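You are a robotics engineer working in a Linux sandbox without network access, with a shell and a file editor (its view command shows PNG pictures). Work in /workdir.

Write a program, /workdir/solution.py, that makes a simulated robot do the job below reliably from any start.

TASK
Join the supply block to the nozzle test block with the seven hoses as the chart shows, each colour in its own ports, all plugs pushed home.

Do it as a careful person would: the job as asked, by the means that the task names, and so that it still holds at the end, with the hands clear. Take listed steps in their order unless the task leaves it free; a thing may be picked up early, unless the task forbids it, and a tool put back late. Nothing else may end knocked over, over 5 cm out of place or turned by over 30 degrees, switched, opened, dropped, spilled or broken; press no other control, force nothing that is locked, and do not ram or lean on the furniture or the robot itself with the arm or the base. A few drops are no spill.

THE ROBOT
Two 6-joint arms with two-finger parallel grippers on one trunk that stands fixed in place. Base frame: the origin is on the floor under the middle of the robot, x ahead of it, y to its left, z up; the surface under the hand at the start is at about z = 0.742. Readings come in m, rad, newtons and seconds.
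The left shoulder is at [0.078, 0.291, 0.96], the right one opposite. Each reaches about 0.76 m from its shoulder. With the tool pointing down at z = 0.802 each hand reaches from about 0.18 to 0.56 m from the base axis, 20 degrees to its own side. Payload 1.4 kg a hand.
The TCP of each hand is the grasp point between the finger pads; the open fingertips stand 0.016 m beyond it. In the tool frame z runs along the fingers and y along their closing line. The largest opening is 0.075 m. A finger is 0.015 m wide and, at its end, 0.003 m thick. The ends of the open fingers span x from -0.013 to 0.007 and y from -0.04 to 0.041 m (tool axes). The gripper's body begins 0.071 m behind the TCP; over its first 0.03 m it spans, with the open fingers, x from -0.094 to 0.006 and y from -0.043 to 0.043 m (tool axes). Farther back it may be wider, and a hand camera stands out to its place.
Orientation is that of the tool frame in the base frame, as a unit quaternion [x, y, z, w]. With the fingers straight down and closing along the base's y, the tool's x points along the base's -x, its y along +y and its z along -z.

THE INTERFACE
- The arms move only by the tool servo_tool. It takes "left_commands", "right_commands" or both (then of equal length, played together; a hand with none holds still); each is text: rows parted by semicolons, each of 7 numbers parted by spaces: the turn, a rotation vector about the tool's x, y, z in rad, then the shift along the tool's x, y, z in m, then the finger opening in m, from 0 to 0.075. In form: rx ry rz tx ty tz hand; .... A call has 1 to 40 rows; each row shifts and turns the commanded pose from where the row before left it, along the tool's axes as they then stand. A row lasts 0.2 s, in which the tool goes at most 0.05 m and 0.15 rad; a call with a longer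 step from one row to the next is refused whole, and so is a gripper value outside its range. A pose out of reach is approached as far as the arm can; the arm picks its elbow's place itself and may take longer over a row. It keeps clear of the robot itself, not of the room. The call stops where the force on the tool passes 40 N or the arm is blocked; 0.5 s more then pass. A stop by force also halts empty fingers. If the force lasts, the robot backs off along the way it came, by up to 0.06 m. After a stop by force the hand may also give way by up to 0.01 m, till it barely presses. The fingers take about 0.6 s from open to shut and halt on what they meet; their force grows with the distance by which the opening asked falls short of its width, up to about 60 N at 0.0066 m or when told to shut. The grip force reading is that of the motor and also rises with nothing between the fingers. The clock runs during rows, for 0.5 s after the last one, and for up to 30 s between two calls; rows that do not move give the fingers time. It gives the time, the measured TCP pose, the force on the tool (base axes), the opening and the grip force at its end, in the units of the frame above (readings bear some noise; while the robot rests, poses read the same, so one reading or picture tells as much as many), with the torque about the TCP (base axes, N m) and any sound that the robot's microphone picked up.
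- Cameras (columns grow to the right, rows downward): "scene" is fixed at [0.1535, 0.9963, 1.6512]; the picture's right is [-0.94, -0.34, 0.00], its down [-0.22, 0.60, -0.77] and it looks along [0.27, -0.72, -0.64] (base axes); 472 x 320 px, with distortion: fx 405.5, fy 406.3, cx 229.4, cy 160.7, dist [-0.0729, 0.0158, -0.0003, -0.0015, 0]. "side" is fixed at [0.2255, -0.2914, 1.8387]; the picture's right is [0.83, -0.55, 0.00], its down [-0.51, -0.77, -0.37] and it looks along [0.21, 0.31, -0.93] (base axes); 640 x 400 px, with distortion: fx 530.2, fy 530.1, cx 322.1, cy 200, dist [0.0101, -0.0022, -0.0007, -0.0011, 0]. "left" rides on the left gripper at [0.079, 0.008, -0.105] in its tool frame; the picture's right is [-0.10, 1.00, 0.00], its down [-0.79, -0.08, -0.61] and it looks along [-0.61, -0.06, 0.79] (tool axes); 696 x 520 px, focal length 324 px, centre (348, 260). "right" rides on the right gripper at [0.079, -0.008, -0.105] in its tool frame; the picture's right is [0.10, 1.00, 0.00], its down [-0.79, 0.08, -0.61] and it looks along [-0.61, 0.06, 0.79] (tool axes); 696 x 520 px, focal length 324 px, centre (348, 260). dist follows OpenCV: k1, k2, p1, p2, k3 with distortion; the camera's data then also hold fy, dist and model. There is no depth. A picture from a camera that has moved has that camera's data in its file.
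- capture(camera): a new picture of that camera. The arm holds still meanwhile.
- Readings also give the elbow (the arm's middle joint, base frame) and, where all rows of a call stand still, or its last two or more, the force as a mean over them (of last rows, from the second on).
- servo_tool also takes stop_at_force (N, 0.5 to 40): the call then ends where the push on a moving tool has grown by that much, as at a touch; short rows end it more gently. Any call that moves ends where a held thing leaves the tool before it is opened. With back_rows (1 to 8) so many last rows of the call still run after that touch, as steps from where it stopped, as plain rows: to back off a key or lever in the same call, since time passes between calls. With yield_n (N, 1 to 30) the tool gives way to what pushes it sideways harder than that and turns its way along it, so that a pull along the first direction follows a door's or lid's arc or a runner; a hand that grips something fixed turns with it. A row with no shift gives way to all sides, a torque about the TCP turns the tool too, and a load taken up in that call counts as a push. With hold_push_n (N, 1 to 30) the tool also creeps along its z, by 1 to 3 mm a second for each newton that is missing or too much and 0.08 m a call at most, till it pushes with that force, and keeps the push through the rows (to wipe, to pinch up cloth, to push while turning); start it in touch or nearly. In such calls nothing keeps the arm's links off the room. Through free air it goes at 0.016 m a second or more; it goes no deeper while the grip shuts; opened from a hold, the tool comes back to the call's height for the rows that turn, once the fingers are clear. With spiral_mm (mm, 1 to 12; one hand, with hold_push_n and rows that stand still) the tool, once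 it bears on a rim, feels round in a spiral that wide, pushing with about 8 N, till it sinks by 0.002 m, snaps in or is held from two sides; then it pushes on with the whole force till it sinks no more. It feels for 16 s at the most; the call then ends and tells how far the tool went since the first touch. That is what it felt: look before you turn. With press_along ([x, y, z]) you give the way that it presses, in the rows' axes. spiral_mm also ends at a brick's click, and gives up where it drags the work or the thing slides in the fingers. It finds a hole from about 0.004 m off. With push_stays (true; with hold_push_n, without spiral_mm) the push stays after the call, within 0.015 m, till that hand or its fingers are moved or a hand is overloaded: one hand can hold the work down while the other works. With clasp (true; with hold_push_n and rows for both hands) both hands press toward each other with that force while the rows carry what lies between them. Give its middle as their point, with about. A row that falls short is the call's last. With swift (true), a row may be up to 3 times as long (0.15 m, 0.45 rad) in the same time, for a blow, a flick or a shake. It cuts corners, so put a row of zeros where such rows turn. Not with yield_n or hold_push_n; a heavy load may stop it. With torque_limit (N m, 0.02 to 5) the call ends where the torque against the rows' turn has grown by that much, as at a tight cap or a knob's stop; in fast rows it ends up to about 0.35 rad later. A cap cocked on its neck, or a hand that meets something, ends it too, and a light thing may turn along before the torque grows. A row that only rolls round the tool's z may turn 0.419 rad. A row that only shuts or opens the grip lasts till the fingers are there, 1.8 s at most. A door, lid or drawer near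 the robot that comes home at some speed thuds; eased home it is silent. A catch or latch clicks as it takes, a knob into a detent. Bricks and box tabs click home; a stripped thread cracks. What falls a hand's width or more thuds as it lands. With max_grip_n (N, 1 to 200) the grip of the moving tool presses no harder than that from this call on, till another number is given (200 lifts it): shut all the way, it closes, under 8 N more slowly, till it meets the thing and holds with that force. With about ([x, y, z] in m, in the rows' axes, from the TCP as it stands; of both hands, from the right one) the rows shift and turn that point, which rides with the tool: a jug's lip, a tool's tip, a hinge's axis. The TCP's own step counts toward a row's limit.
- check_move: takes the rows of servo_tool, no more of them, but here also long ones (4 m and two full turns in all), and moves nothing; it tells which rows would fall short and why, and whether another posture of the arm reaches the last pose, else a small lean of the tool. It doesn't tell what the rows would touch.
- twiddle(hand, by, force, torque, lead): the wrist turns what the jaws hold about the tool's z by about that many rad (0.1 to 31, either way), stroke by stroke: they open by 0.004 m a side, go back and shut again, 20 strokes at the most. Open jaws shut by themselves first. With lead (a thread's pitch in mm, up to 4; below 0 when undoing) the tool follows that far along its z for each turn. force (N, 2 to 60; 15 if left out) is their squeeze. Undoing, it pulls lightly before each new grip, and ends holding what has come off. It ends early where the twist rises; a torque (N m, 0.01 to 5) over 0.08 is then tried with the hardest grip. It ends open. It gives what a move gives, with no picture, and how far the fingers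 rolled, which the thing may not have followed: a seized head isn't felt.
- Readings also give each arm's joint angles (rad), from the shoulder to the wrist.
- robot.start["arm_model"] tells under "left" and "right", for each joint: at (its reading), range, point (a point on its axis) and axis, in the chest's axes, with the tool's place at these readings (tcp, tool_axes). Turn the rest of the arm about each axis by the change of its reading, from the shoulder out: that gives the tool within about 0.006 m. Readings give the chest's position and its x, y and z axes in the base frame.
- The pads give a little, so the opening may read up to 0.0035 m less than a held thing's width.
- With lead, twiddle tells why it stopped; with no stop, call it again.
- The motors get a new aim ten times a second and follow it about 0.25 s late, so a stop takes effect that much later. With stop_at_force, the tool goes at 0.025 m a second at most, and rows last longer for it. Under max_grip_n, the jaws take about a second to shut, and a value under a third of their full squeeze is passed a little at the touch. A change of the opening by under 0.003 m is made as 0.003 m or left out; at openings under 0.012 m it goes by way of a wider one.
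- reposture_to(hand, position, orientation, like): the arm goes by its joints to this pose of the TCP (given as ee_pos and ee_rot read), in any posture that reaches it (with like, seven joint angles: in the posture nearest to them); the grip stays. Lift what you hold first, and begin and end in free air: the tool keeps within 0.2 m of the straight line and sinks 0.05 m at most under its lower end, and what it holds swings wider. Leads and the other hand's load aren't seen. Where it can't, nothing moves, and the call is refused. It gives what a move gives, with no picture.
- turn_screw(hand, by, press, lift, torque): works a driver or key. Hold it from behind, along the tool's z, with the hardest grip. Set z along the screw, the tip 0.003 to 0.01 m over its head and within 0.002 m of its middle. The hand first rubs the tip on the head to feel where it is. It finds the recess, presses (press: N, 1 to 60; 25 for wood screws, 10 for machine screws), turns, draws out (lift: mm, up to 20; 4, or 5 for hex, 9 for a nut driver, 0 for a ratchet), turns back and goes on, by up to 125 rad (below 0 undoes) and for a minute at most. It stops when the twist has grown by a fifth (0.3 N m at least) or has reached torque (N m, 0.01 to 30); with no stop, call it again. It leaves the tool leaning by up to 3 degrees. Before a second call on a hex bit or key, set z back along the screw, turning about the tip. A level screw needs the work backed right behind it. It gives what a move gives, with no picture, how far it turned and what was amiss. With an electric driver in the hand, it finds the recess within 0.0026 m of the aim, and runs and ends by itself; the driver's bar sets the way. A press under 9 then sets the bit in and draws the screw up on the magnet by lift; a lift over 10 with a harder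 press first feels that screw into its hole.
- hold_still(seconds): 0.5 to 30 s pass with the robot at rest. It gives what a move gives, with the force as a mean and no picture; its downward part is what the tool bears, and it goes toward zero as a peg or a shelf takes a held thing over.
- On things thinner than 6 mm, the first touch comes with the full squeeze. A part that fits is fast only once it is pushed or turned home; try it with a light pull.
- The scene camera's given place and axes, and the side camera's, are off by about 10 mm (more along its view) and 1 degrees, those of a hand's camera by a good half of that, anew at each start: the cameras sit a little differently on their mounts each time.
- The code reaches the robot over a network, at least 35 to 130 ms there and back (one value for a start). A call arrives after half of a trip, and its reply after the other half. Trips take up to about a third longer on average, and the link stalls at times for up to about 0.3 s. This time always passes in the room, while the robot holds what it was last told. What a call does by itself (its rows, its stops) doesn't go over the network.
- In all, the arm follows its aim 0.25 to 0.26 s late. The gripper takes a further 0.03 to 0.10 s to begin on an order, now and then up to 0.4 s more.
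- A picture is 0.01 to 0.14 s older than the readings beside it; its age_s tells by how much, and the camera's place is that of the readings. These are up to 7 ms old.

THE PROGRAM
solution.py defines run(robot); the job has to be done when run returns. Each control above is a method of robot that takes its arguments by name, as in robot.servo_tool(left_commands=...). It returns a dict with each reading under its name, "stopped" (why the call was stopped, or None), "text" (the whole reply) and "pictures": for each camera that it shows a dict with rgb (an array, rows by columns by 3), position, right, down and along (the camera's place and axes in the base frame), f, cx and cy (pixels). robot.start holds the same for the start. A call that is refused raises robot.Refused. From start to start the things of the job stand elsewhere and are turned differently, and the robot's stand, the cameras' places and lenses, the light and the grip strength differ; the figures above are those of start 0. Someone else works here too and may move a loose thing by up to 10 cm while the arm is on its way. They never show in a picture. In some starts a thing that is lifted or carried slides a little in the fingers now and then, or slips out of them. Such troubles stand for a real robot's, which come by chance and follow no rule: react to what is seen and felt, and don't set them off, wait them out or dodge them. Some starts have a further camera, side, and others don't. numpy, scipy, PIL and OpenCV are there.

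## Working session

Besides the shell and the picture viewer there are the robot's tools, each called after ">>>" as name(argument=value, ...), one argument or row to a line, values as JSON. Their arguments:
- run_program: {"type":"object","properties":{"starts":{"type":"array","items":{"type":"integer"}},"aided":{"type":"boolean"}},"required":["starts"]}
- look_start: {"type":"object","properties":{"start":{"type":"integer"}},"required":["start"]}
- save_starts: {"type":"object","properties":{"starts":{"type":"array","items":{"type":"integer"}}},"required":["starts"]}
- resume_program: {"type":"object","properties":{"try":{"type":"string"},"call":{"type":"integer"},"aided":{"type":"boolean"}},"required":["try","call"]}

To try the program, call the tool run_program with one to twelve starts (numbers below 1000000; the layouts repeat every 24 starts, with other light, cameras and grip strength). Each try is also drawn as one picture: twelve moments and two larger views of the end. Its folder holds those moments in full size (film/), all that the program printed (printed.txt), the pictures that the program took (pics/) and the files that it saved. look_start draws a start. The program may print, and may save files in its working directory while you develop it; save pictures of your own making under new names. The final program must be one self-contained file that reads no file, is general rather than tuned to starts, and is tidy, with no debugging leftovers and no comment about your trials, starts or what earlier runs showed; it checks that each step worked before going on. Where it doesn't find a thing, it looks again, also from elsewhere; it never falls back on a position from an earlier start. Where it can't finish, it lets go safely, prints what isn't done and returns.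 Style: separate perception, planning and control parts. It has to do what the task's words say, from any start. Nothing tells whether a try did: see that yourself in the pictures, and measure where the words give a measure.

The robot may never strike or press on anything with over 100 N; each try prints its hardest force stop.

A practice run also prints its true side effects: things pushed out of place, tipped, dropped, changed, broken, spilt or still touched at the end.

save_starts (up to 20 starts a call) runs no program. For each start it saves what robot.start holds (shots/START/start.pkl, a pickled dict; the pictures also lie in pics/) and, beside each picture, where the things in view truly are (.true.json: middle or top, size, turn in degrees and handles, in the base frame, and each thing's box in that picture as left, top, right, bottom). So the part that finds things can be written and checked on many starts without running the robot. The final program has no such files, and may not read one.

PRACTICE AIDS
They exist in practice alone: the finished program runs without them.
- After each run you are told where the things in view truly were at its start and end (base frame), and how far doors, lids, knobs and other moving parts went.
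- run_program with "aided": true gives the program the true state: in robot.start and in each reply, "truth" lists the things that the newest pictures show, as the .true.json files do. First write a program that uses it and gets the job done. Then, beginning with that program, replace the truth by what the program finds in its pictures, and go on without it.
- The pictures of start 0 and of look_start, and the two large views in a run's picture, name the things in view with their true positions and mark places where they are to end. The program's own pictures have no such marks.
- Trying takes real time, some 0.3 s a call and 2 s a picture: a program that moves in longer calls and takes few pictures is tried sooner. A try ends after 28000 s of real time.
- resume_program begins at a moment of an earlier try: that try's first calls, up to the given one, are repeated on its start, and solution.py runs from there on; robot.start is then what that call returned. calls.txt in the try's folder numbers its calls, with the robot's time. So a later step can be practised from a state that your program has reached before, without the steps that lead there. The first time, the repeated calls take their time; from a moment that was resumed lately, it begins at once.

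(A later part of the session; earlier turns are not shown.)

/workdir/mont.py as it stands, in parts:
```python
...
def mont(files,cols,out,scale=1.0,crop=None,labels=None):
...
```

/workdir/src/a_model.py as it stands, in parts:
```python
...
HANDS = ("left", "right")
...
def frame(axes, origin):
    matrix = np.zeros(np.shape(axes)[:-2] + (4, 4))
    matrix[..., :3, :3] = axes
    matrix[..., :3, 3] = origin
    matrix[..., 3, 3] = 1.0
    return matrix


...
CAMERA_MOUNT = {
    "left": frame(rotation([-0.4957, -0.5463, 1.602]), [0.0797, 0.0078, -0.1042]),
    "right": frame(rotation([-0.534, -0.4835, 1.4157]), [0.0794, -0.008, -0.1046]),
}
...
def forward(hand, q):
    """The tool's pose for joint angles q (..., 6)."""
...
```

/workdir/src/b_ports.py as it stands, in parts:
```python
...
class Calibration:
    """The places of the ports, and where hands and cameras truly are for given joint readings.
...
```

```bash
cd /workdir; cat src/b_ports.py src/e_control.py dev/s1.py dev/wrap.py; cat mont.py
```

```text
# ======================================================================================
# Perception: pictures, ports and calibration
# ======================================================================================

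def pixels(local):
    """Where points given in a camera's frame appear in its picture."""
    return local[..., :2] / np.maximum(local[..., 2:], 1e-3) * FOCAL + CENTRE


class Picture:
    """A hand camera's picture, with the arm's state and the camera's pose."""

    def __init__(self, hand, rgb, joints, opening, camera):
        self.hand, self.rgb, self.joints, self.opening = hand, rgb, joints, opening
        self.camera = camera

    def local(self, points):
        return (np.asarray(points) - self.camera[:3, 3]) @ self.camera[:3, :3]

    def project(self, points):
        return pixels(self.local(points))

    def rays(self, uv):
        flat = (uv - CENTRE) / FOCAL
        return unit(np.concatenate([flat, np.ones_like(flat[..., :1])], -1) @ self.camera[:3, :3].T)

    def on_level(self, uv, z):
        """Where the rays through these pixels meet the level z."""
        rays = self.rays(uv)
        reach = (z - self.camera[2, 3]) / np.minimum(rays[..., 2:], -1e-3)
        return self.camera[:3, 3] + rays * reach

    @cached_property
    def yellowness(self):
        rgb = self.rgb.astype(np.float32) + 8
        return (rgb[..., 0] + rgb[..., 1] - 2 * rgb[..., 2]) / rgb.sum(axis=2)


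def ring_shape(x, y):
    """1 on a port's brass hexagon, else 0."""
    size = np.maximum(abs(y), 0.866 * abs(x) + 0.5 * abs(y))
    return ((size > 0.0043) & (size < 0.0078)).astype(np.float32)


def match_peaks(image, template, least):
    """Sub-pixel places (of the template's corner) where it matches, the best first."""
    score = cv2.matchTemplate(image, template, cv2.TM_CCOEFF_NORMED)
    contrast = cv2.matchTemplate(image, template, cv2.TM_CCOEFF) / (template.var() * template.size)
    good = (score == cv2.dilate(score, np.ones((5, 5)))) & (score > least) & (contrast > 0.12)
    peaks = []
    for row, col in sorted(np.argwhere(good[1:-1, 1:-1]) + 1, key=lambda at: -score[tuple(at)]):
        before, at, after = np.array([score[row, col - 1:col + 2], score[row - 1:row + 2, col]]).T
        peaks.append([col, row] + 0.5 * (before - after) / (before - 2 * at + after - 1e-9))
    return peaks


def find_rings(picture):
    """All that looks like a port at the level of the blocks' tops."""
    step, corner = 0.001, np.array([0.15, -0.35, BLOCK_TOP])
    y, x = np.mgrid[:700, :650] * step
    uv = picture.project(corner + np.dstack([x, y, 0 * x])).astype(np.float32)
    plan = cv2.remap(picture.yellowness, uv, None, cv2.INTER_LINEAR)
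    y, x = np.mgrid[-12:13, -12:13] * step
    peaks = match_peaks(plan, cv2.GaussianBlur(ring_shape(x, y), (0, 0), 1.2), 0.7)
    return np.array([corner + step * np.append(peak + 12, 0) for peak in peaks]).reshape(-1, 3)


def find_rows(rings):
    """The rows of seven evenly spaced rings, the leftmost first, each from near to far."""
    rows = []
    for first, last in combinations(sorted(rings, key=lambda ring: ring[0]), 2):
        if abs(np.linalg.norm(last - first) / (6 * PORT_PITCH) - 1) < 0.18:
            gaps = np.linalg.norm(np.linspace(first, last, 7)[:, None] - rings, axis=2)
            if gaps.min(axis=1).max() < 0.006:
                rows.append(rings[gaps.argmin(axis=1)])
    return sorted(rows, key=lambda row: -row[3, 1])


def port_pixels(picture, port, radius):
    """Where a port shows within that many pixels of where it is expected."""
    centre = picture.project(port)
    rim = picture.project(port + turn(2, np.arange(8) * np.pi / 4) @ [0.0125, 0.0, 0.0])
    half = np.ceil(abs(rim - centre).max(axis=0)).astype(int) + 1
    low = np.maximum(np.round(centre).astype(int) - half - radius, 0)
    high = np.minimum(np.round(centre).astype(int) + half + radius + 1, PICTURE_SIZE)
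    if half.max() > 80 or (high - low < 2 * half + 3).any():
        return []
    fine = np.meshgrid(*[centre[k] - half[k] + (np.arange(6 * half[k] + 3) - 1) / 3 for k in (0, 1)])
    offset = picture.on_level(np.dstack(fine), BLOCK_TOP) - port
    template = cv2.resize(ring_shape(offset[..., 0], offset[..., 1]), tuple(2 * half + 1),
                          interpolation=cv2.INTER_AREA)
    if template.sum() < 12:
        return []
    window = picture.yellowness[low[1]:high[1], low[0]:high[0]]
    peaks = match_peaks(window, cv2.GaussianBlur(template, (0, 0), 0.8), 0.78)
    return [low + half + peak for peak in peaks]


def sight_ports(picture, ports, radius):
    """The indices and pixels of the ports that show, all displaced in much the same way."""
    found = [(k, uv) for k, port in enumerate(ports) for uv in port_pixels(picture, port, radius)]
    if not found:
        return np.zeros(0, int), np.zeros((0, 2))
    index, uv = (np.array(column) for column in zip(*found))
    moves = uv - picture.project(ports[index])
    slack = 2.5 + 0.2 * radius
    gaps = np.linalg.norm(moves[:, None] - moves, axis=2)
    votes = np.maximum(1 - (gaps / slack)**2, 0).sum(axis=1) - np.linalg.norm(moves, axis=1) / radius
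    agreeing = gaps[votes.argmax()] < slack
    return index[agreeing], uv[agreeing]


class Calibration:
    """The places of the ports, and where hands and cameras truly are for given joint readings.

    Each arm's unknowns: joint offsets (6), joint sag under its own weight (6), the shift and tilt
    of its shoulder (6), and the turn and shift of its camera on the mount (6).
    """

    USUAL = np.zeros(24)
    SPREAD = np.array([0.02, 0.02, 0.02, 0.06, 0.06, 0.06, 1e-3, 0.05, 0.05, 0.05, 0.05, 1e-3,
                       0.02, 0.02, 1e-3, 0.02, 0.02, 0.02, 0.012, 0.012, 0.012, 0.005, 0.005, 0.005])
    WEIGHT_AT = np.array([-0.04, 0.0, -0.11])

    def __init__(self, rows):
        self.rows = np.array([[*row[3, :2], 0.0] for row in rows])
        self.arms = {hand: self.USUAL.copy() for hand in HANDS}
        self.sightings = {hand: [] for hand in HANDS}
        self.fingertips = {}

    @property
    def ports(self):
        """The supply block's seven ports, then the nozzle block's."""
        steps = np.arange(-3, 4)[:, None] * PORT_PITCH
        return np.vstack([[x, y, BLOCK_TOP] + steps * [np.cos(yaw), np.sin(yaw), 0.0]
                          for x, y, yaw in self.rows])

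    def port(self, hand, name):
        return self.ports[7 * HANDS.index(hand) + PORT_NAMES[hand].index(name)]

    def mount(self, hand):
        return CAMERA_MOUNT[hand] @ frame(rotation(self.arms[hand][18:21]), self.arms[hand][21:])

    def _stand(self, hand):
        tilt = rotation(self.arms[hand][12:15])
        return frame(tilt, shoulder(hand) - tilt @ shoulder(hand) + self.arms[hand][15:18])

    def _error(self, hand, q):
        return self.arms[hand][:6] + self.arms[hand][6:12] * levers(hand, q, self.WEIGHT_AT)

    def tool(self, hand, q):
        return self._stand(hand) @ forward(hand, q + self._error(hand, q))

    def camera(self, hand, q):
        return self.tool(hand, q) @ self.mount(hand)

    def joints(self, hand, pose):
        """The joint readings at which the tool truly has this pose."""
        true = inverse(hand, np.linalg.inv(self._stand(hand)) @ pose)
        return true - self._error(hand, true - self.arms[hand][:6])

    def add(self, picture, index, uv):
        self.sightings[picture.hand].append((picture.joints, index, uv))

    def misfits(self, hand):
        """For each of the hand's pictures, how far off the ports are foreseen (pixels)."""
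        if not self.sightings[hand]:
            return []
        ports = self.ports
        views = np.linalg.inv(self.camera(hand, np.array([q for q, _, _ in self.sightings[hand]])))
        return [pixels(apply(view, ports[index])) - uv
                for view, (_, index, uv) in zip(views, self.sightings[hand])]

    def _residuals(self, unknowns):
        self.rows = unknowns[:6].reshape(2, 3)
        self.arms = dict(zip(HANDS, unknowns[6:].reshape(2, 24)))
        parts = []
        for hand in HANDS:
            parts.append((self.arms[hand] - self.USUAL) / self.SPREAD)
            # Noise in the joint readings shifts a picture as a whole.
            for misfit in self.misfits(hand):
                common = misfit.mean(axis=0)
                parts += [common / 0.9, (misfit - common).ravel() / 0.35]
            if hand in self.fingertips:
                foreseen = pixels(apply(np.linalg.inv(self.mount(hand)), FINGERTIPS))
                parts.append((foreseen - self.fingertips[hand]).ravel() / 0.6)
        return np.concatenate(parts)

    def solve(self):
        start = np.concatenate([self.rows.ravel(), *self.arms.values()])
        scale = np.concatenate([np.full(6, 0.02), self.SPREAD, self.SPREAD])
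        rough = least_squares(self._residuals, start, x_scale=scale, max_nfev=3).x
        self._residuals(least_squares(self._residuals, rough, x_scale=scale, loss="soft_l1",
                                      f_scale=2.0, max_nfev=4).x)


# ======================================================================================
# Control
# ======================================================================================

class Arms:
    """Both arms, commanded in joint angles."""

    ROW_SHIFT, ROW_TURN, CALL_ROWS = 0.048, 0.145, 40
    SHAKE = np.array([2.4, -2.0, 1.6, -1.3, 1.0, 0.0])

    def __init__(self, robot):
        self.robot = robot
        self.reply = robot.start
        self.aim = {hand: self.joints(hand) for hand in HANDS}
        self.opening = {hand: WIDE_OPEN for hand in HANDS}
        self.heard = ""

    def joints(self, hand):
        """The joint readings, averaged with those that the tool's pose reading implies."""
        read = np.delete(self.reply[hand + "_joint angles"], 2)
        axes = Rotation.from_quat(self.reply[hand + "_ee_rot"]).as_matrix()
        implied = inverse(hand, frame(axes, self.reply[hand + "_ee_pos"]))
        return 0.7 * implied + 0.3 * read if abs(implied - read).max() < 0.02 else read

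    def width(self, hand):
        return self.reply[hand + "_grip_width"]

    def force(self, hand):
        return np.array(self.reply[hand + "_wrist_force"])

    @staticmethod
    def _steps(hand, path):
        poses = forward(hand, path)
        steps = np.linalg.inv(poses[:-1]) @ poses[1:]
        return np.hstack([Rotation.from_matrix(steps[:, :3, :3]).as_rotvec(), steps[:, :3, 3]])

    def rows_needed(self, hand, path):
        """For each step of a joint path, the share of a longest row that it takes."""
        steps = self._steps(hand, path)
        return np.maximum(np.linalg.norm(steps[:, :3], axis=1) / self.ROW_TURN,
                          np.linalg.norm(steps[:, 3:], axis=1) / self.ROW_SHIFT)

    def play(self, paths):
        """Runs equally long joint paths, a row for each point. Tells whether they ran to the end."""
        paths = {hand: np.vstack([self.aim[hand], path]) for hand, path in paths.items()}
        if not all(np.isfinite(path).all() for path in paths.values()):
            raise Setback("a pose is out of reach")
        while True:
            need = np.max([self.rows_needed(hand, path) for hand, path in paths.items()], axis=0)
            long = np.flatnonzero(need > 1.0)
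            if not long.size:
                break
            paths = {hand: np.insert(path, long + 1, (path[long] + path[long + 1]) / 2, axis=0)
                     for hand, path in paths.items()}
        self.heard = ""
        for first in range(0, len(need), self.CALL_ROWS):
            parts = {hand: path[first:first + self.CALL_ROWS + 1] for hand, path in paths.items()}
            self.reply = self.robot.servo_tool(**{
                hand + "_commands": ";".join(" ".join(f"{v:.6f}" for v in (*step, self.opening[hand]))
                                             for step in self._steps(hand, part))
                for hand, part in parts.items()})
            self.heard += str(self.reply.get("heard", ""))
            for hand, part in parts.items():
                self.aim[hand] = self.joints(hand) if self.reply["stopped"] else part[-1]
            if self.reply["stopped"]:
                return False
        return True

    def wait(self, seconds):
        self.reply = self.robot.hold_still(seconds=seconds)

    def capture(self, hand):
        return np.asarray(self.robot.capture(camera=hand)["pictures"][hand]["rgb"], dtype=np.uint8)


def view_pose(hand,target,heading,tilt,dist,below=20):
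    axes=attitude(heading,tilt); a=np.radians(52.5-tilt+below)
    cam=target-dist*turn(2,np.radians(heading))@[np.cos(a),0,-np.sin(a)]
    T=frame(axes,cam-axes@CAMERA_MOUNT[hand][:3,3])
    for k in range(15):
        if joint_room(inverse(hand,T))>.3: break
        T=shifted(T,.01*unit((shoulder(hand)-T[:3,3])*[1,1,0]))
    return T
def run(robot):
    arms=Arms(robot);cal=None
    def go(goals):
        n=max(int(np.ceil(arms.rows_needed(h,np.linspace(arms.aim[h],q,12)).max()*11*1.1)) for h,q in goals.items())
        arms.play({h:np.linspace(arms.aim[h],q,n+1)[1:] for h,q in goals.items()})
    def look(h,tag):
        q=arms.joints(h); p=Picture(h,arms.capture(h),q,arms.width(h),cal.camera(h,q) if cal else forward(h,q)@CAMERA_MOUNT[h])
        LOG[-1].update(tag=tag,q=q,hand=h,opening=p.opening,camera=p.camera); return p
    park={h:inverse(h,frame(attitude(0,0),[.3,.33*SIDE[h],1.0])) for h in HANDS}
    go(park)
    for h in HANDS:
        s=SIDE[h]
        target=np.array([.44,0,BLOCK_TOP]) if cal is None else cal.ports.mean(0)
        for k in range(4):
            go({h:inverse(h,view_pose(h,target,-80*s,22,.36))}); arms.wait(.5); p=look(h,'first')
            rings=find_rings(p);rows=find_rows(rings); print(h,len(rings),len(rows))
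            if len(rows)==2: break
            target=rings.mean(0)+[0,-.04*s*k,0]
        cal=cal or Calibration(rows)
        cal.add(p,np.arange(14),p.project(np.vstack(rows))); cal.solve()
        mid=cal.ports.mean(0)
        for hd,t,d,dx in [(-80,48,.26,0.02),(-40,45,.30,-.02),(0,35,.22,0),(10,0,.27,-.06),(-20,-20,.22,-.08),(-60,10,.2,-.02),(-30,25,.2,.06),(-45,35,.42,0)]:
            q=cal.joints(h,view_pose(h,mid+[dx,.02*s,0],hd*s,t,d))
            if joint_room(q)<.03: print('skip',hd,t); continue
            go({h:q}); arms.wait(.5); p=look(h,'survey'); i,uv=sight_ports(p,cal.ports,30)
            print(hd,t,len(i),(uv-p.project(cal.ports[i])).mean(0).round(1))
            if len(i)>=4: cal.add(p,i,uv); cal.solve()
        print([(m.mean(0).round(1).tolist(),round(float((m-m.mean(0)).std()),2)) for m in cal.misfits(h)])
        for hd,t,d,dx in [(0,0,.25,-.14),(-70,0,.27,-.06),(0,25,.27,.16)]:
            q=cal.joints(h,view_pose(h,mid+[dx,.21*s,-.03],hd*s,t,d))
            if joint_room(q)<.03: print('skip look',hd,t); continue
            go({h:q}); arms.wait(.5); look(h,'table')
        go({h:park[h]})
    print(cal.rows);print(np.array(list(cal.arms.values())).reshape(8,6))
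    LOG.append(dict(kind='cal',state=dict(cal.__dict__)))

# ---------------- development wrapper
import pickle as _pickle, contextlib as _ctx, time as _time, traceback as _tb
np.set_printoptions(precision=4, suppress=True, linewidth=170)
LOG=[]
class _Proxy:
    def __init__(s,robot): s._r=robot; s.start=robot.start; s.n=globals().get('CALL0',0); s.t=0; s.truth=robot.start.get('truth')
    def __getattr__(s,name):
        def call(**kw):
            r=getattr(s._r,name)(**kw); s.n+=1; s.t=r.get('t',s.t); s.truth=r.get('truth',s.truth)
            e={k:v for k,v in r.items() if k not in('pictures','text')}
            LOG.append(dict(kind=name,n=s.n,kw=kw,r=e))
            x={k:v for k,v in e.items() if not k.startswith(('left','right','chest','stop')) and k not in('t','truth')}
            if name!='capture' and (x or r['stopped']): print('   [%d t%.0f]'%(s.n,s.t),r['stopped'] or '',x)
            return r
        return call
_run=run
def run(robot):
    global PROXY
    PROXY=_Proxy(robot); LOG.append(dict(kind='start',n=0,r={k:v for k,v in robot.start.items() if k not in('pictures','text')}))
    t0=_time.time()
    with open('out.txt','w') as f, _ctx.redirect_stdout(f):
        try: _run(PROXY)
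        except Exception: _tb.print_exc(file=f)
        finally:
            print('END t%.0f real %.0f cpu %.0f calls %d'%(PROXY.t,_time.time()-t0,_time.process_time(),PROXY.n)); _pickle.dump(LOG,open('log.pkl','wb'))
import sys,cv2,numpy as np
def mont(files,cols,out,scale=1.0,crop=None,labels=None):
    ims=[]
    for i,f in enumerate(files):
        im=cv2.imread(f) if isinstance(f,str) else f
        if crop: im=im[crop[1]:crop[3],crop[0]:crop[2]]
        im=cv2.resize(im,None,fx=scale,fy=scale,interpolation=cv2.INTER_AREA if scale<1 else cv2.INTER_CUBIC)
        if labels: cv2.putText(im,str(labels[i]),(4,16),0,0.55,(255,0,255),2)
        ims.append(im)
    h=max(i.shape[0] for i in ims);w=max(i.shape[1] for i in ims)
    rows=(len(ims)+cols-1)//cols
    M=np.zeros((rows*h,cols*w,3),np.uint8)
    for k,im in enumerate(ims):
        M[k//cols*h:k//cols*h+im.shape[0],k%cols*w:k%cols*w+im.shape[1]]=im
    cv2.imwrite(out,M)
```

```bash
cd /workdir; ls runs/025_start24 runs/025_start24/pics; cat runs/025_start24/out.txt; python3 -c "
from mont import mont
import glob
f=sorted(glob.glob('runs/025_start24/pics/*left.png'))
print(len(f))
mont(f[1:13],4,'v/a.png',0.55,labels=[x[-12:] for x in f[1:13]])"; ls shots; ls shots/0 shots/0/pics; python3 -c "
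import json;print(json.load(open('shots/0/pics/000_scene.true.json')))"
```

```text
runs/025_start24:
calls.txt
film
film.png
log.pkl
out.txt
pics
printed.txt
solution.py

runs/025_start24/pics:
000_left.json
000_left.png
000_right.json
000_right.png
000_scene.json
000_scene.png
000_side.json
000_side.png
005_left.json
005_left.png
008_left.json
008_left.png
012_left.json
012_left.png
015_left.json
015_left.png
019_left.json
019_left.png
022_left.json
022_left.png
026_left.json
026_left.png
029_left.json
029_left.png
033_left.json
033_left.png
036_left.json
036_left.png
040_left.json
040_left.png
043_left.json
043_left.png
049_right.json
049_right.png
052_right.json
052_right.png
056_right.json
056_right.png
059_right.json
059_right.png
063_right.json
063_right.png
067_right.json
067_right.png
070_right.json
070_right.png
074_right.json
074_right.png
078_right.json
078_right.png
081_right.json
081_right.png
085_right.json
085_right.png
088_right.json
088_right.png
left 14 2
-80 48 14 [ 1.1 -0.1]
-40 45 13 [-0.3  1.1]
0 35 11 [ 1.6 -1.5]
10 0 11 [ 2.4 -1.5]
-20 -20 3 [ 0.3 -2.6]
-60 10 11 [-1.6 -0.3]
-30 25 8 [2.1 0.1]
-45 35 14 [ 0.5 -0.5]
[([0.4, -0.4], 0.09), ([0.2, -0.2], 0.09), ([0.7, -0.1], 0.08), ([-0.0, -0.2], 0.1), ([-1.3, 0.1], 0.09), ([1.6, 0.4], 0.15), ([-1.5, 0.2], 0.19), ([-0.4, 0.3], 0.09)]
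right 14 2
-80 48 14 [-2.4 -2.3]
-40 45 13 [0.7 1.5]
0 35 11 [-2.  -1.6]
10 0 11 [-0.  -1.7]
-20 -20 4 [-0.9 -1.6]
-60 10 11 [ 0.2 -1. ]
-30 25 8 [-3.5 -2.8]
-45 35 14 [-0.5 -0.5]
[([-1.2, -0.6], 0.21), ([-0.3, 0.2], 0.1), ([-0.7, -0.3], 0.11), ([-0.2, -0.0], 0.13), ([0.7, -0.2], 0.11), ([0.5, 0.9], 0.16), ([-0.9, 0.6], 0.22), ([2.4, 1.3], 0.25), ([0.5, 0.2], 0.09)]
[[ 0.4591  0.0616  0.0056]
 [ 0.4598 -0.0624  0.0055]]
[[ 0.0116 -0.0045  0.0108 -0.0047  0.0541 -0.0117]
 [-0.     -0.0372 -0.0027 -0.033   0.0085 -0.    ]
 [-0.0014 -0.0205 -0.     -0.0004 -0.0016 -0.0014]
 [ 0.0046 -0.0017  0.0009 -0.0019  0.0003 -0.0032]
 [ 0.0113 -0.0126  0.0033 -0.0094  0.0119  0.0126]
 [-0.     -0.0387 -0.009  -0.0484  0.0056  0.    ]
 [-0.0034 -0.0128  0.      0.0004  0.0016 -0.0022]
 [ 0.0042  0.0026  0.0039 -0.0013 -0.002   0.0006]]
END t92 real 119 cpu 5 calls 75
13
0
1
10
11
12
13
14
15
16
17
18
19
2
20
21
22
23
3
4
5
6
7
8
9
shots/0:
pics
start.pkl

shots/0/pics:
000_left.json
000_left.png
000_left.true.json
000_right.json
000_right.png
000_right.true.json
000_scene.json
000_scene.png
000_scene.true.json
000_side.json
000_side.png
000_side.true.json
{'time_s': 0.0, 'things': [{'name': 'white hose', 'centre': [0.526, 0.238, 0.745], 'corners': [[0.4, 0.252, 0.748], [0.655, 0.236, 0.747], [0.655, 0.236, 0.747], [0.4, 0.252, 0.748]], 'top_z': 0.748, 'box': [161, 202, 237, 229]}, {'name': 'white hose plug', 'centre': [0.38, 0.252, 0.747], 'size': [0.014, 0.014, 0.042], 'yaw': 88.0, 'tilt': 89, 'foot_top_z': [0.738, 0.756], 'box': [236, 227, 251, 234]}, {'name': 'white hose plug', 'centre': [0.676, 0.235, 0.747], 'size': [0.014, 0.014, 0.042], 'yaw': 87.0, 'tilt': 90, 'foot_top_z': [0.738, 0.756], 'box': [150, 197, 162, 204]}, {'name': 'yellow hose', 'centre': [0.452, 0.251, 0.744], 'corners':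 [[0.324, 0.249, 0.747], [0.324, 0.249, 0.747], [0.58, 0.253, 0.747], [0.58, 0.253, 0.747]], 'top_z': 0.747, 'box': [182, 212, 262, 236]}, {'name': 'yellow hose plug', 'centre': [0.304, 0.249, 0.747], 'size': [0.014, 0.014, 0.042], 'yaw': 91.0, 'tilt': 90, 'foot_top_z': [0.74, 0.754], 'box': [262, 233, 276, 240]}, {'name': 'yellow hose plug', 'centre': [0.6, 0.254, 0.747], 'size': [0.014, 0.014, 0.042], 'yaw': 91.0, 'tilt': 90, 'foot_top_z': [0.74, 0.754]}, {'name': 'orange hose', 'centre': [0.542, 0.156, 0.744], 'corners': [[0.415, 0.165, 0.747], [0.415, 0.165, 0.747], [0.67, 0.146, 0.747], [0.67, 0.146, 0.747]], 'top_z': 0.747, 'box': [170, 182, 241, 208]}, {'name': 'orange hose plug', 'centre': [0.394, 0.166, 0.747], 'size': [0.014, 0.014, 0.042], 'yaw': 86.0, 'tilt': 90, 'foot_top_z': [0.74, 0.754], 'box': [241, 206, 254, 212]}, {'name': 'orange hose plug', 'centre': [0.69, 0.145, 0.747], 'size': [0.014, 0.014, 0.042], 'yaw': 86.0, 'tilt': 90, 'foot_top_z': [0.74, 0.754], 'box': [159, 179, 170, 185]}, {'name': 'black hose', 'centre': [0.452, 0.142, 0.744], 'corners': [[0.325, 0.131, 0.747], [0.325, 0.131, 0.747], [0.581, 0.136, 0.747], [0.581, 0.136, 0.747]], 'top_z': 0.747, 'box': [196, 187, 272, 208]}, {'name': 'black hose plug', 'centre': [0.305, 0.131, 0.747], 'size': [0.014, 0.014, 0.042], 'yaw': 91.0, 'tilt': 90, 'foot_top_z': [0.74, 0.754], 'box': [272, 205, 286, 211]}, {'name': 'black hose plug', 'centre': [0.601, 0.136, 0.747], 'size': [0.014, 0.014, 0.042], 'yaw': 91.0, 'tilt': 90, 'foot_top_z': [0.74, 0.755], 'box': [184, 184, 197, 189]}, {'name': 'blue hose', 'centre': [0.545, -0.198, 0.744], 'corners': [[0.416, -0.199, 0.747], [0.416, -0.199, 0.747], [0.672, -0.198, 0.747], [0.672, -0.198, 0.747]], 'top_z': 0.747, 'box': [209, 126, 250, 135]}, {'name': 'blue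 hose plug', 'centre': [0.396, -0.199, 0.747], 'size': [0.014, 0.014, 0.042], 'yaw': 90.0, 'tilt': 90, 'foot_top_z': [0.74, 0.754]}, {'name': 'blue hose plug', 'centre': [0.693, -0.198, 0.747], 'size': [0.014, 0.014, 0.042], 'yaw': 90.0, 'tilt': 90, 'foot_top_z': [0.74, 0.754], 'box': [199, 123, 210, 128]}, {'name': 'red hose', 'centre': [0.479, -0.177, 0.747], 'corners': [[0.354, -0.147, 0.748], [0.602, -0.213, 0.747], [0.602, -0.213, 0.747], [0.354, -0.147, 0.748]], 'top_z': 0.749, 'box': [228, 127, 248, 139]}]}
```

View /workdir/v/a.png

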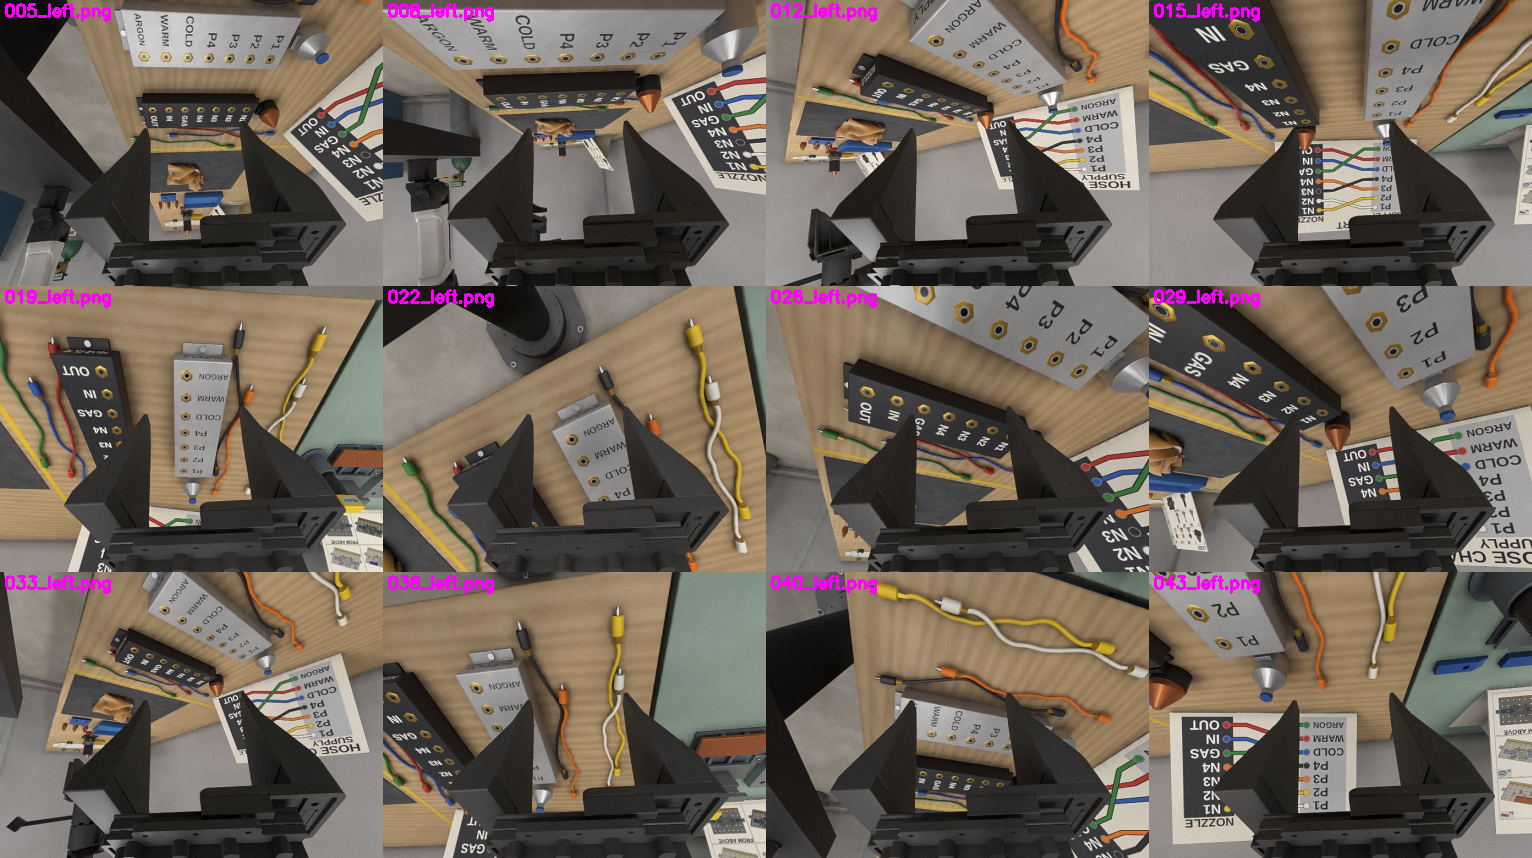

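View /workdir/start0/pics/000_side.png

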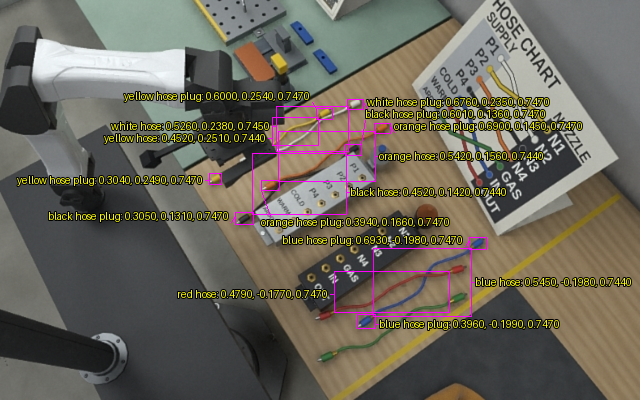

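```bash
cd /workdir; python3 -c "
from mont import mont
import glob,cv2,numpy as np
ims=[cv2.imread('runs/025_start24/pics/036_left.png'),cv2.imread('runs/025_start24/pics/081_right.png')]
for h in ('left','right'):
    f=sorted(glob.glob('runs/025_start24/pics/*%s.png'%h))
    ims.append(np.mean([cv2.imread(x) for x in f],0).astype(np.uint8))
mont(ims,2,'v/a.png',1.1)"
```

```text
(no output)
```

View /workdir/v/a.png

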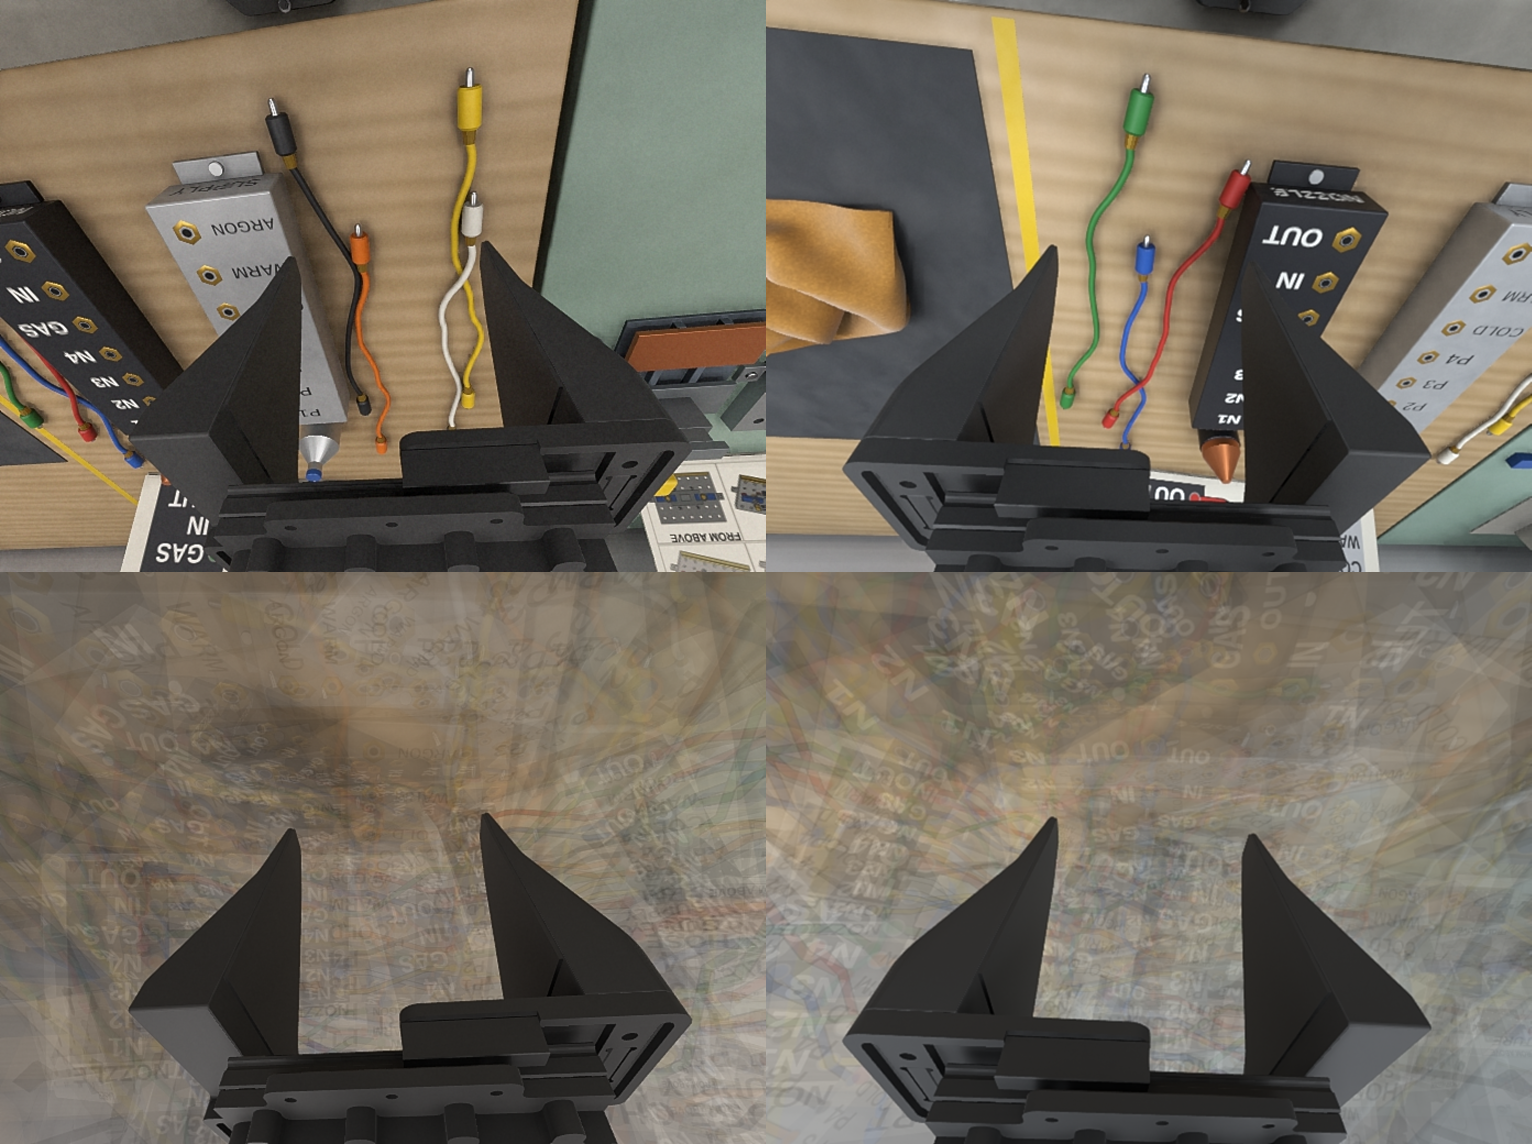

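```bash
cd /workdir; cat > dev/ld.py <<'E'
import pickle,glob,cv2,numpy as np,json,os,sys
sys.path.insert(0,'/workdir')
np.set_printoptions(precision=4,suppress=True,linewidth=170)
from mont import mont
for _f in sorted(glob.glob('/workdir/src/*.py')): exec(compile(open(_f).read(),_f,'exec'),globals())
def load(run):
    d='/workdir/runs/'+run
    L=pickle.load(open(d+'/log.pkl','rb'))
    caps=[e for e in L if e['kind']=='capture']
    fs=[f for f in sorted(glob.glob(d+'/pics/*.png'),key=lambda f:int(os.path.basename(f).split('_')[0])) if not os.path.basename(f).startswith('000')]
    fs=fs[len(fs)-len(caps):]
    for e,f in zip(caps,fs): e['file']=f
    cal=None
    for e in L:
        if e['kind']=='cal':
            cal=Calibration.__new__(Calibration); cal.__dict__.update(e['state'])
    return L,caps,cal
def rgb(e): return np.ascontiguousarray(cv2.imread(e['file'])[...,::-1])
E
cat > dev/f1.py <<'E'
from ld import *
ims=[]
for s in range(24,36):
    L,caps,cal=load('025_start%d'%s)
    if cal is None: continue
    for h in HANDS:
        cs=[e for e in caps if e['hand']==h]
        j=json.load(open(cs[0]['file'][:-3]+'json'))
        m=np.mean([rgb(e) for e in cs],0)
        cv2.imwrite('/workdir/v/mean_%d_%s.png'%(s,h),m[...,::-1].round().astype(np.uint8))
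        T=forward(h,cs[0]['q']); C=frame(np.array([j['right'],j['down'],j['along']]).T,j['position']); M=np.linalg.inv(CAMERA_MOUNT[h])@np.linalg.inv(T)@C
        print(s,h,j['f'],j['cx'],j['cy'],'given',Rotation.from_matrix(M[:3,:3]).as_rotvec(),M[:3,3],'fit',cal.arms[h][18:],cs[0]['opening'])
        if s<28: ims.append(np.clip(m[190:310,220:480,::-1]*1.8,0,255).astype(np.uint8))
mont(ims,2,'/workdir/v/a.png',2.6)
E
cd dev; python3 f1.py
```

```text
24 left 324.1 348.0 260.0 given [-0.0024 -0.0009  0.0003] [0.0001 0.0003 0.0011] fit [ 0.0046 -0.0017  0.0009 -0.0019  0.0003 -0.0032] 0.0749
24 right 324.1 348.0 260.0 given [ 0.0009 -0.0008 -0.0007] [-0.0004  0.      0.0001] fit [ 0.0042  0.0026  0.0039 -0.0013 -0.002   0.0006] 0.0749
25 left 324.1 348.0 260.0 given [-0.0017 -0.0016 -0.0025] [-0.0007  0.0005  0.0007] fit [-0.0079 -0.0041 -0.0068  0.0013 -0.0023  0.0011] 0.0751
25 right 324.1 348.0 260.0 given [ 0.0014 -0.0001  0.001 ] [-0.      0.0001 -0.0002] fit [ 0.0022 -0.0012  0.0001 -0.0021 -0.0031 -0.0022] 0.0751
26 left 324.1 348.0 260.0 given [-0.0014 -0.0001  0.0009] [0.0001 0.0005 0.0008] fit [-0.0026 -0.002  -0.0054  0.0021 -0.0003 -0.003 ] 0.0749
26 right 324.1 348.0 260.0 given [ 0.0003 -0.0007 -0.0005] [-0.0001  0.0002  0.0001] fit [-0.007   0.0034  0.0034  0.0007  0.0014 -0.0071] 0.0749
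27 left 324.1 348.0 260.0 given [ 0.0013  0.0011 -0.0007] [-0.0003  0.0006  0.0012] fit [ 0.0065  0.0051 -0.0016  0.006   0.0021  0.0011] 0.075
27 right 324.1 348.0 260.0 given [-0.0027  0.0007 -0.0003] [-0.0005 -0.     -0.0001] fit [ 0.0004  0.0097  0.0067  0.0008 -0.0005  0.0025] 0.075
28 left 324.1 348.0 260.0 given [-0.0012 -0.0017  0.001 ] [-0.0006  0.0001  0.0007] fit [-0.0013  0.0035  0.0035  0.0004  0.0069  0.0064] 0.0749
28 right 324.1 348.0 260.0 given [-0.0001 -0.0016  0.0002] [-0.0001  0.     -0.0001] fit [-0.0012 -0.0069 -0.0019 -0.0015 -0.0023  0.002 ] 0.0749
29 left 324.1 348.0 260.0 given [-0.0014  0.0013 -0.0019] [ 0.0011 -0.0001  0.0006] fit [ 0.0059 -0.0086 -0.0025 -0.0058 -0.0013 -0.0028] 0.075
29 right 324.1 348.0 260.0 given [ 0.0015  0.0017 -0.0007] [0.0001 0.0004 0.0006] fit [ 0.0014 -0.0067 -0.0034  0.0003  0.0014 -0.0042] 0.075
30 left 324.1 348.0 260.0 given [0.001  0.0015 0.0006] [-0.0005 -0.0003 -0.0004] fit [ 0.001   0.0089  0.006   0.0005 -0.001   0.0088] 0.0751
30 right 324.1 348.0 260.0 given [-0.0014 -0.0016 -0.001 ] [0.0008 0.0003 0.    ] fit [ 0.0042  0.009   0.0058 -0.0006  0.0053 -0.0068] 0.0751
32 left 324.1 348.0 260.0 given [-0.0008 -0.0005  0.0019] [0.0005 0.0003 0.0009] fit [ 0.0002 -0.0019  0.0005 -0.0013  0.0028  0.0075] 0.0749
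32 right 324.1 348.0 260.0 given [-0.0006 -0.0021 -0.0002] [-0.0001  0.0002  0.0005] fit [ 0.0061 -0.0042 -0.0069  0.0017 -0.0029 -0.0005] 0.0749
33 left 324.1 348.0 260.0 given [-0.0011 -0.0015 -0.0015] [ 0.0012 -0.0007 -0.0001] fit [ 0.0036 -0.0017  0.0012 -0.0041 -0.0006 -0.0057] 0.075
33 right 324.1 348.0 260.0 given [-0.0008  0.0006  0.0029] [ 0.0007 -0.0001  0.0006] fit [-0.0071 -0.0102 -0.0064 -0.0002 -0.0019 -0.0078] 0.075
34 left 324.1 348.0 260.0 given [-0.001   0.0015 -0.001 ] [0.0003 0.0004 0.0012] fit [ 0.0021 -0.0018  0.0024 -0.0067 -0.0016 -0.0029] 0.075
34 right 324.1 348.0 260.0 given [-0.     -0.     -0.0024] [-0.      0.0002  0.0008] fit [ 0.0034  0.0021 -0.0032  0.0053 -0.0046 -0.0109] 0.075
35 left 324.1 348.0 260.0 given [-0.0002  0.0018  0.0002] [-0.0008  0.0001 -0.    ] fit [-0.0011 -0.0038  0.0002 -0.0012  0.006   0.0036] 0.0751
35 right 324.1 348.0 260.0 given [-0.0004  0.0009 -0.0028] [ 0.0002 -0.0001 -0.0005] fit [-0.0036  0.0013 -0.0045  0.0067 -0.0043 -0.0014] 0.0751
```

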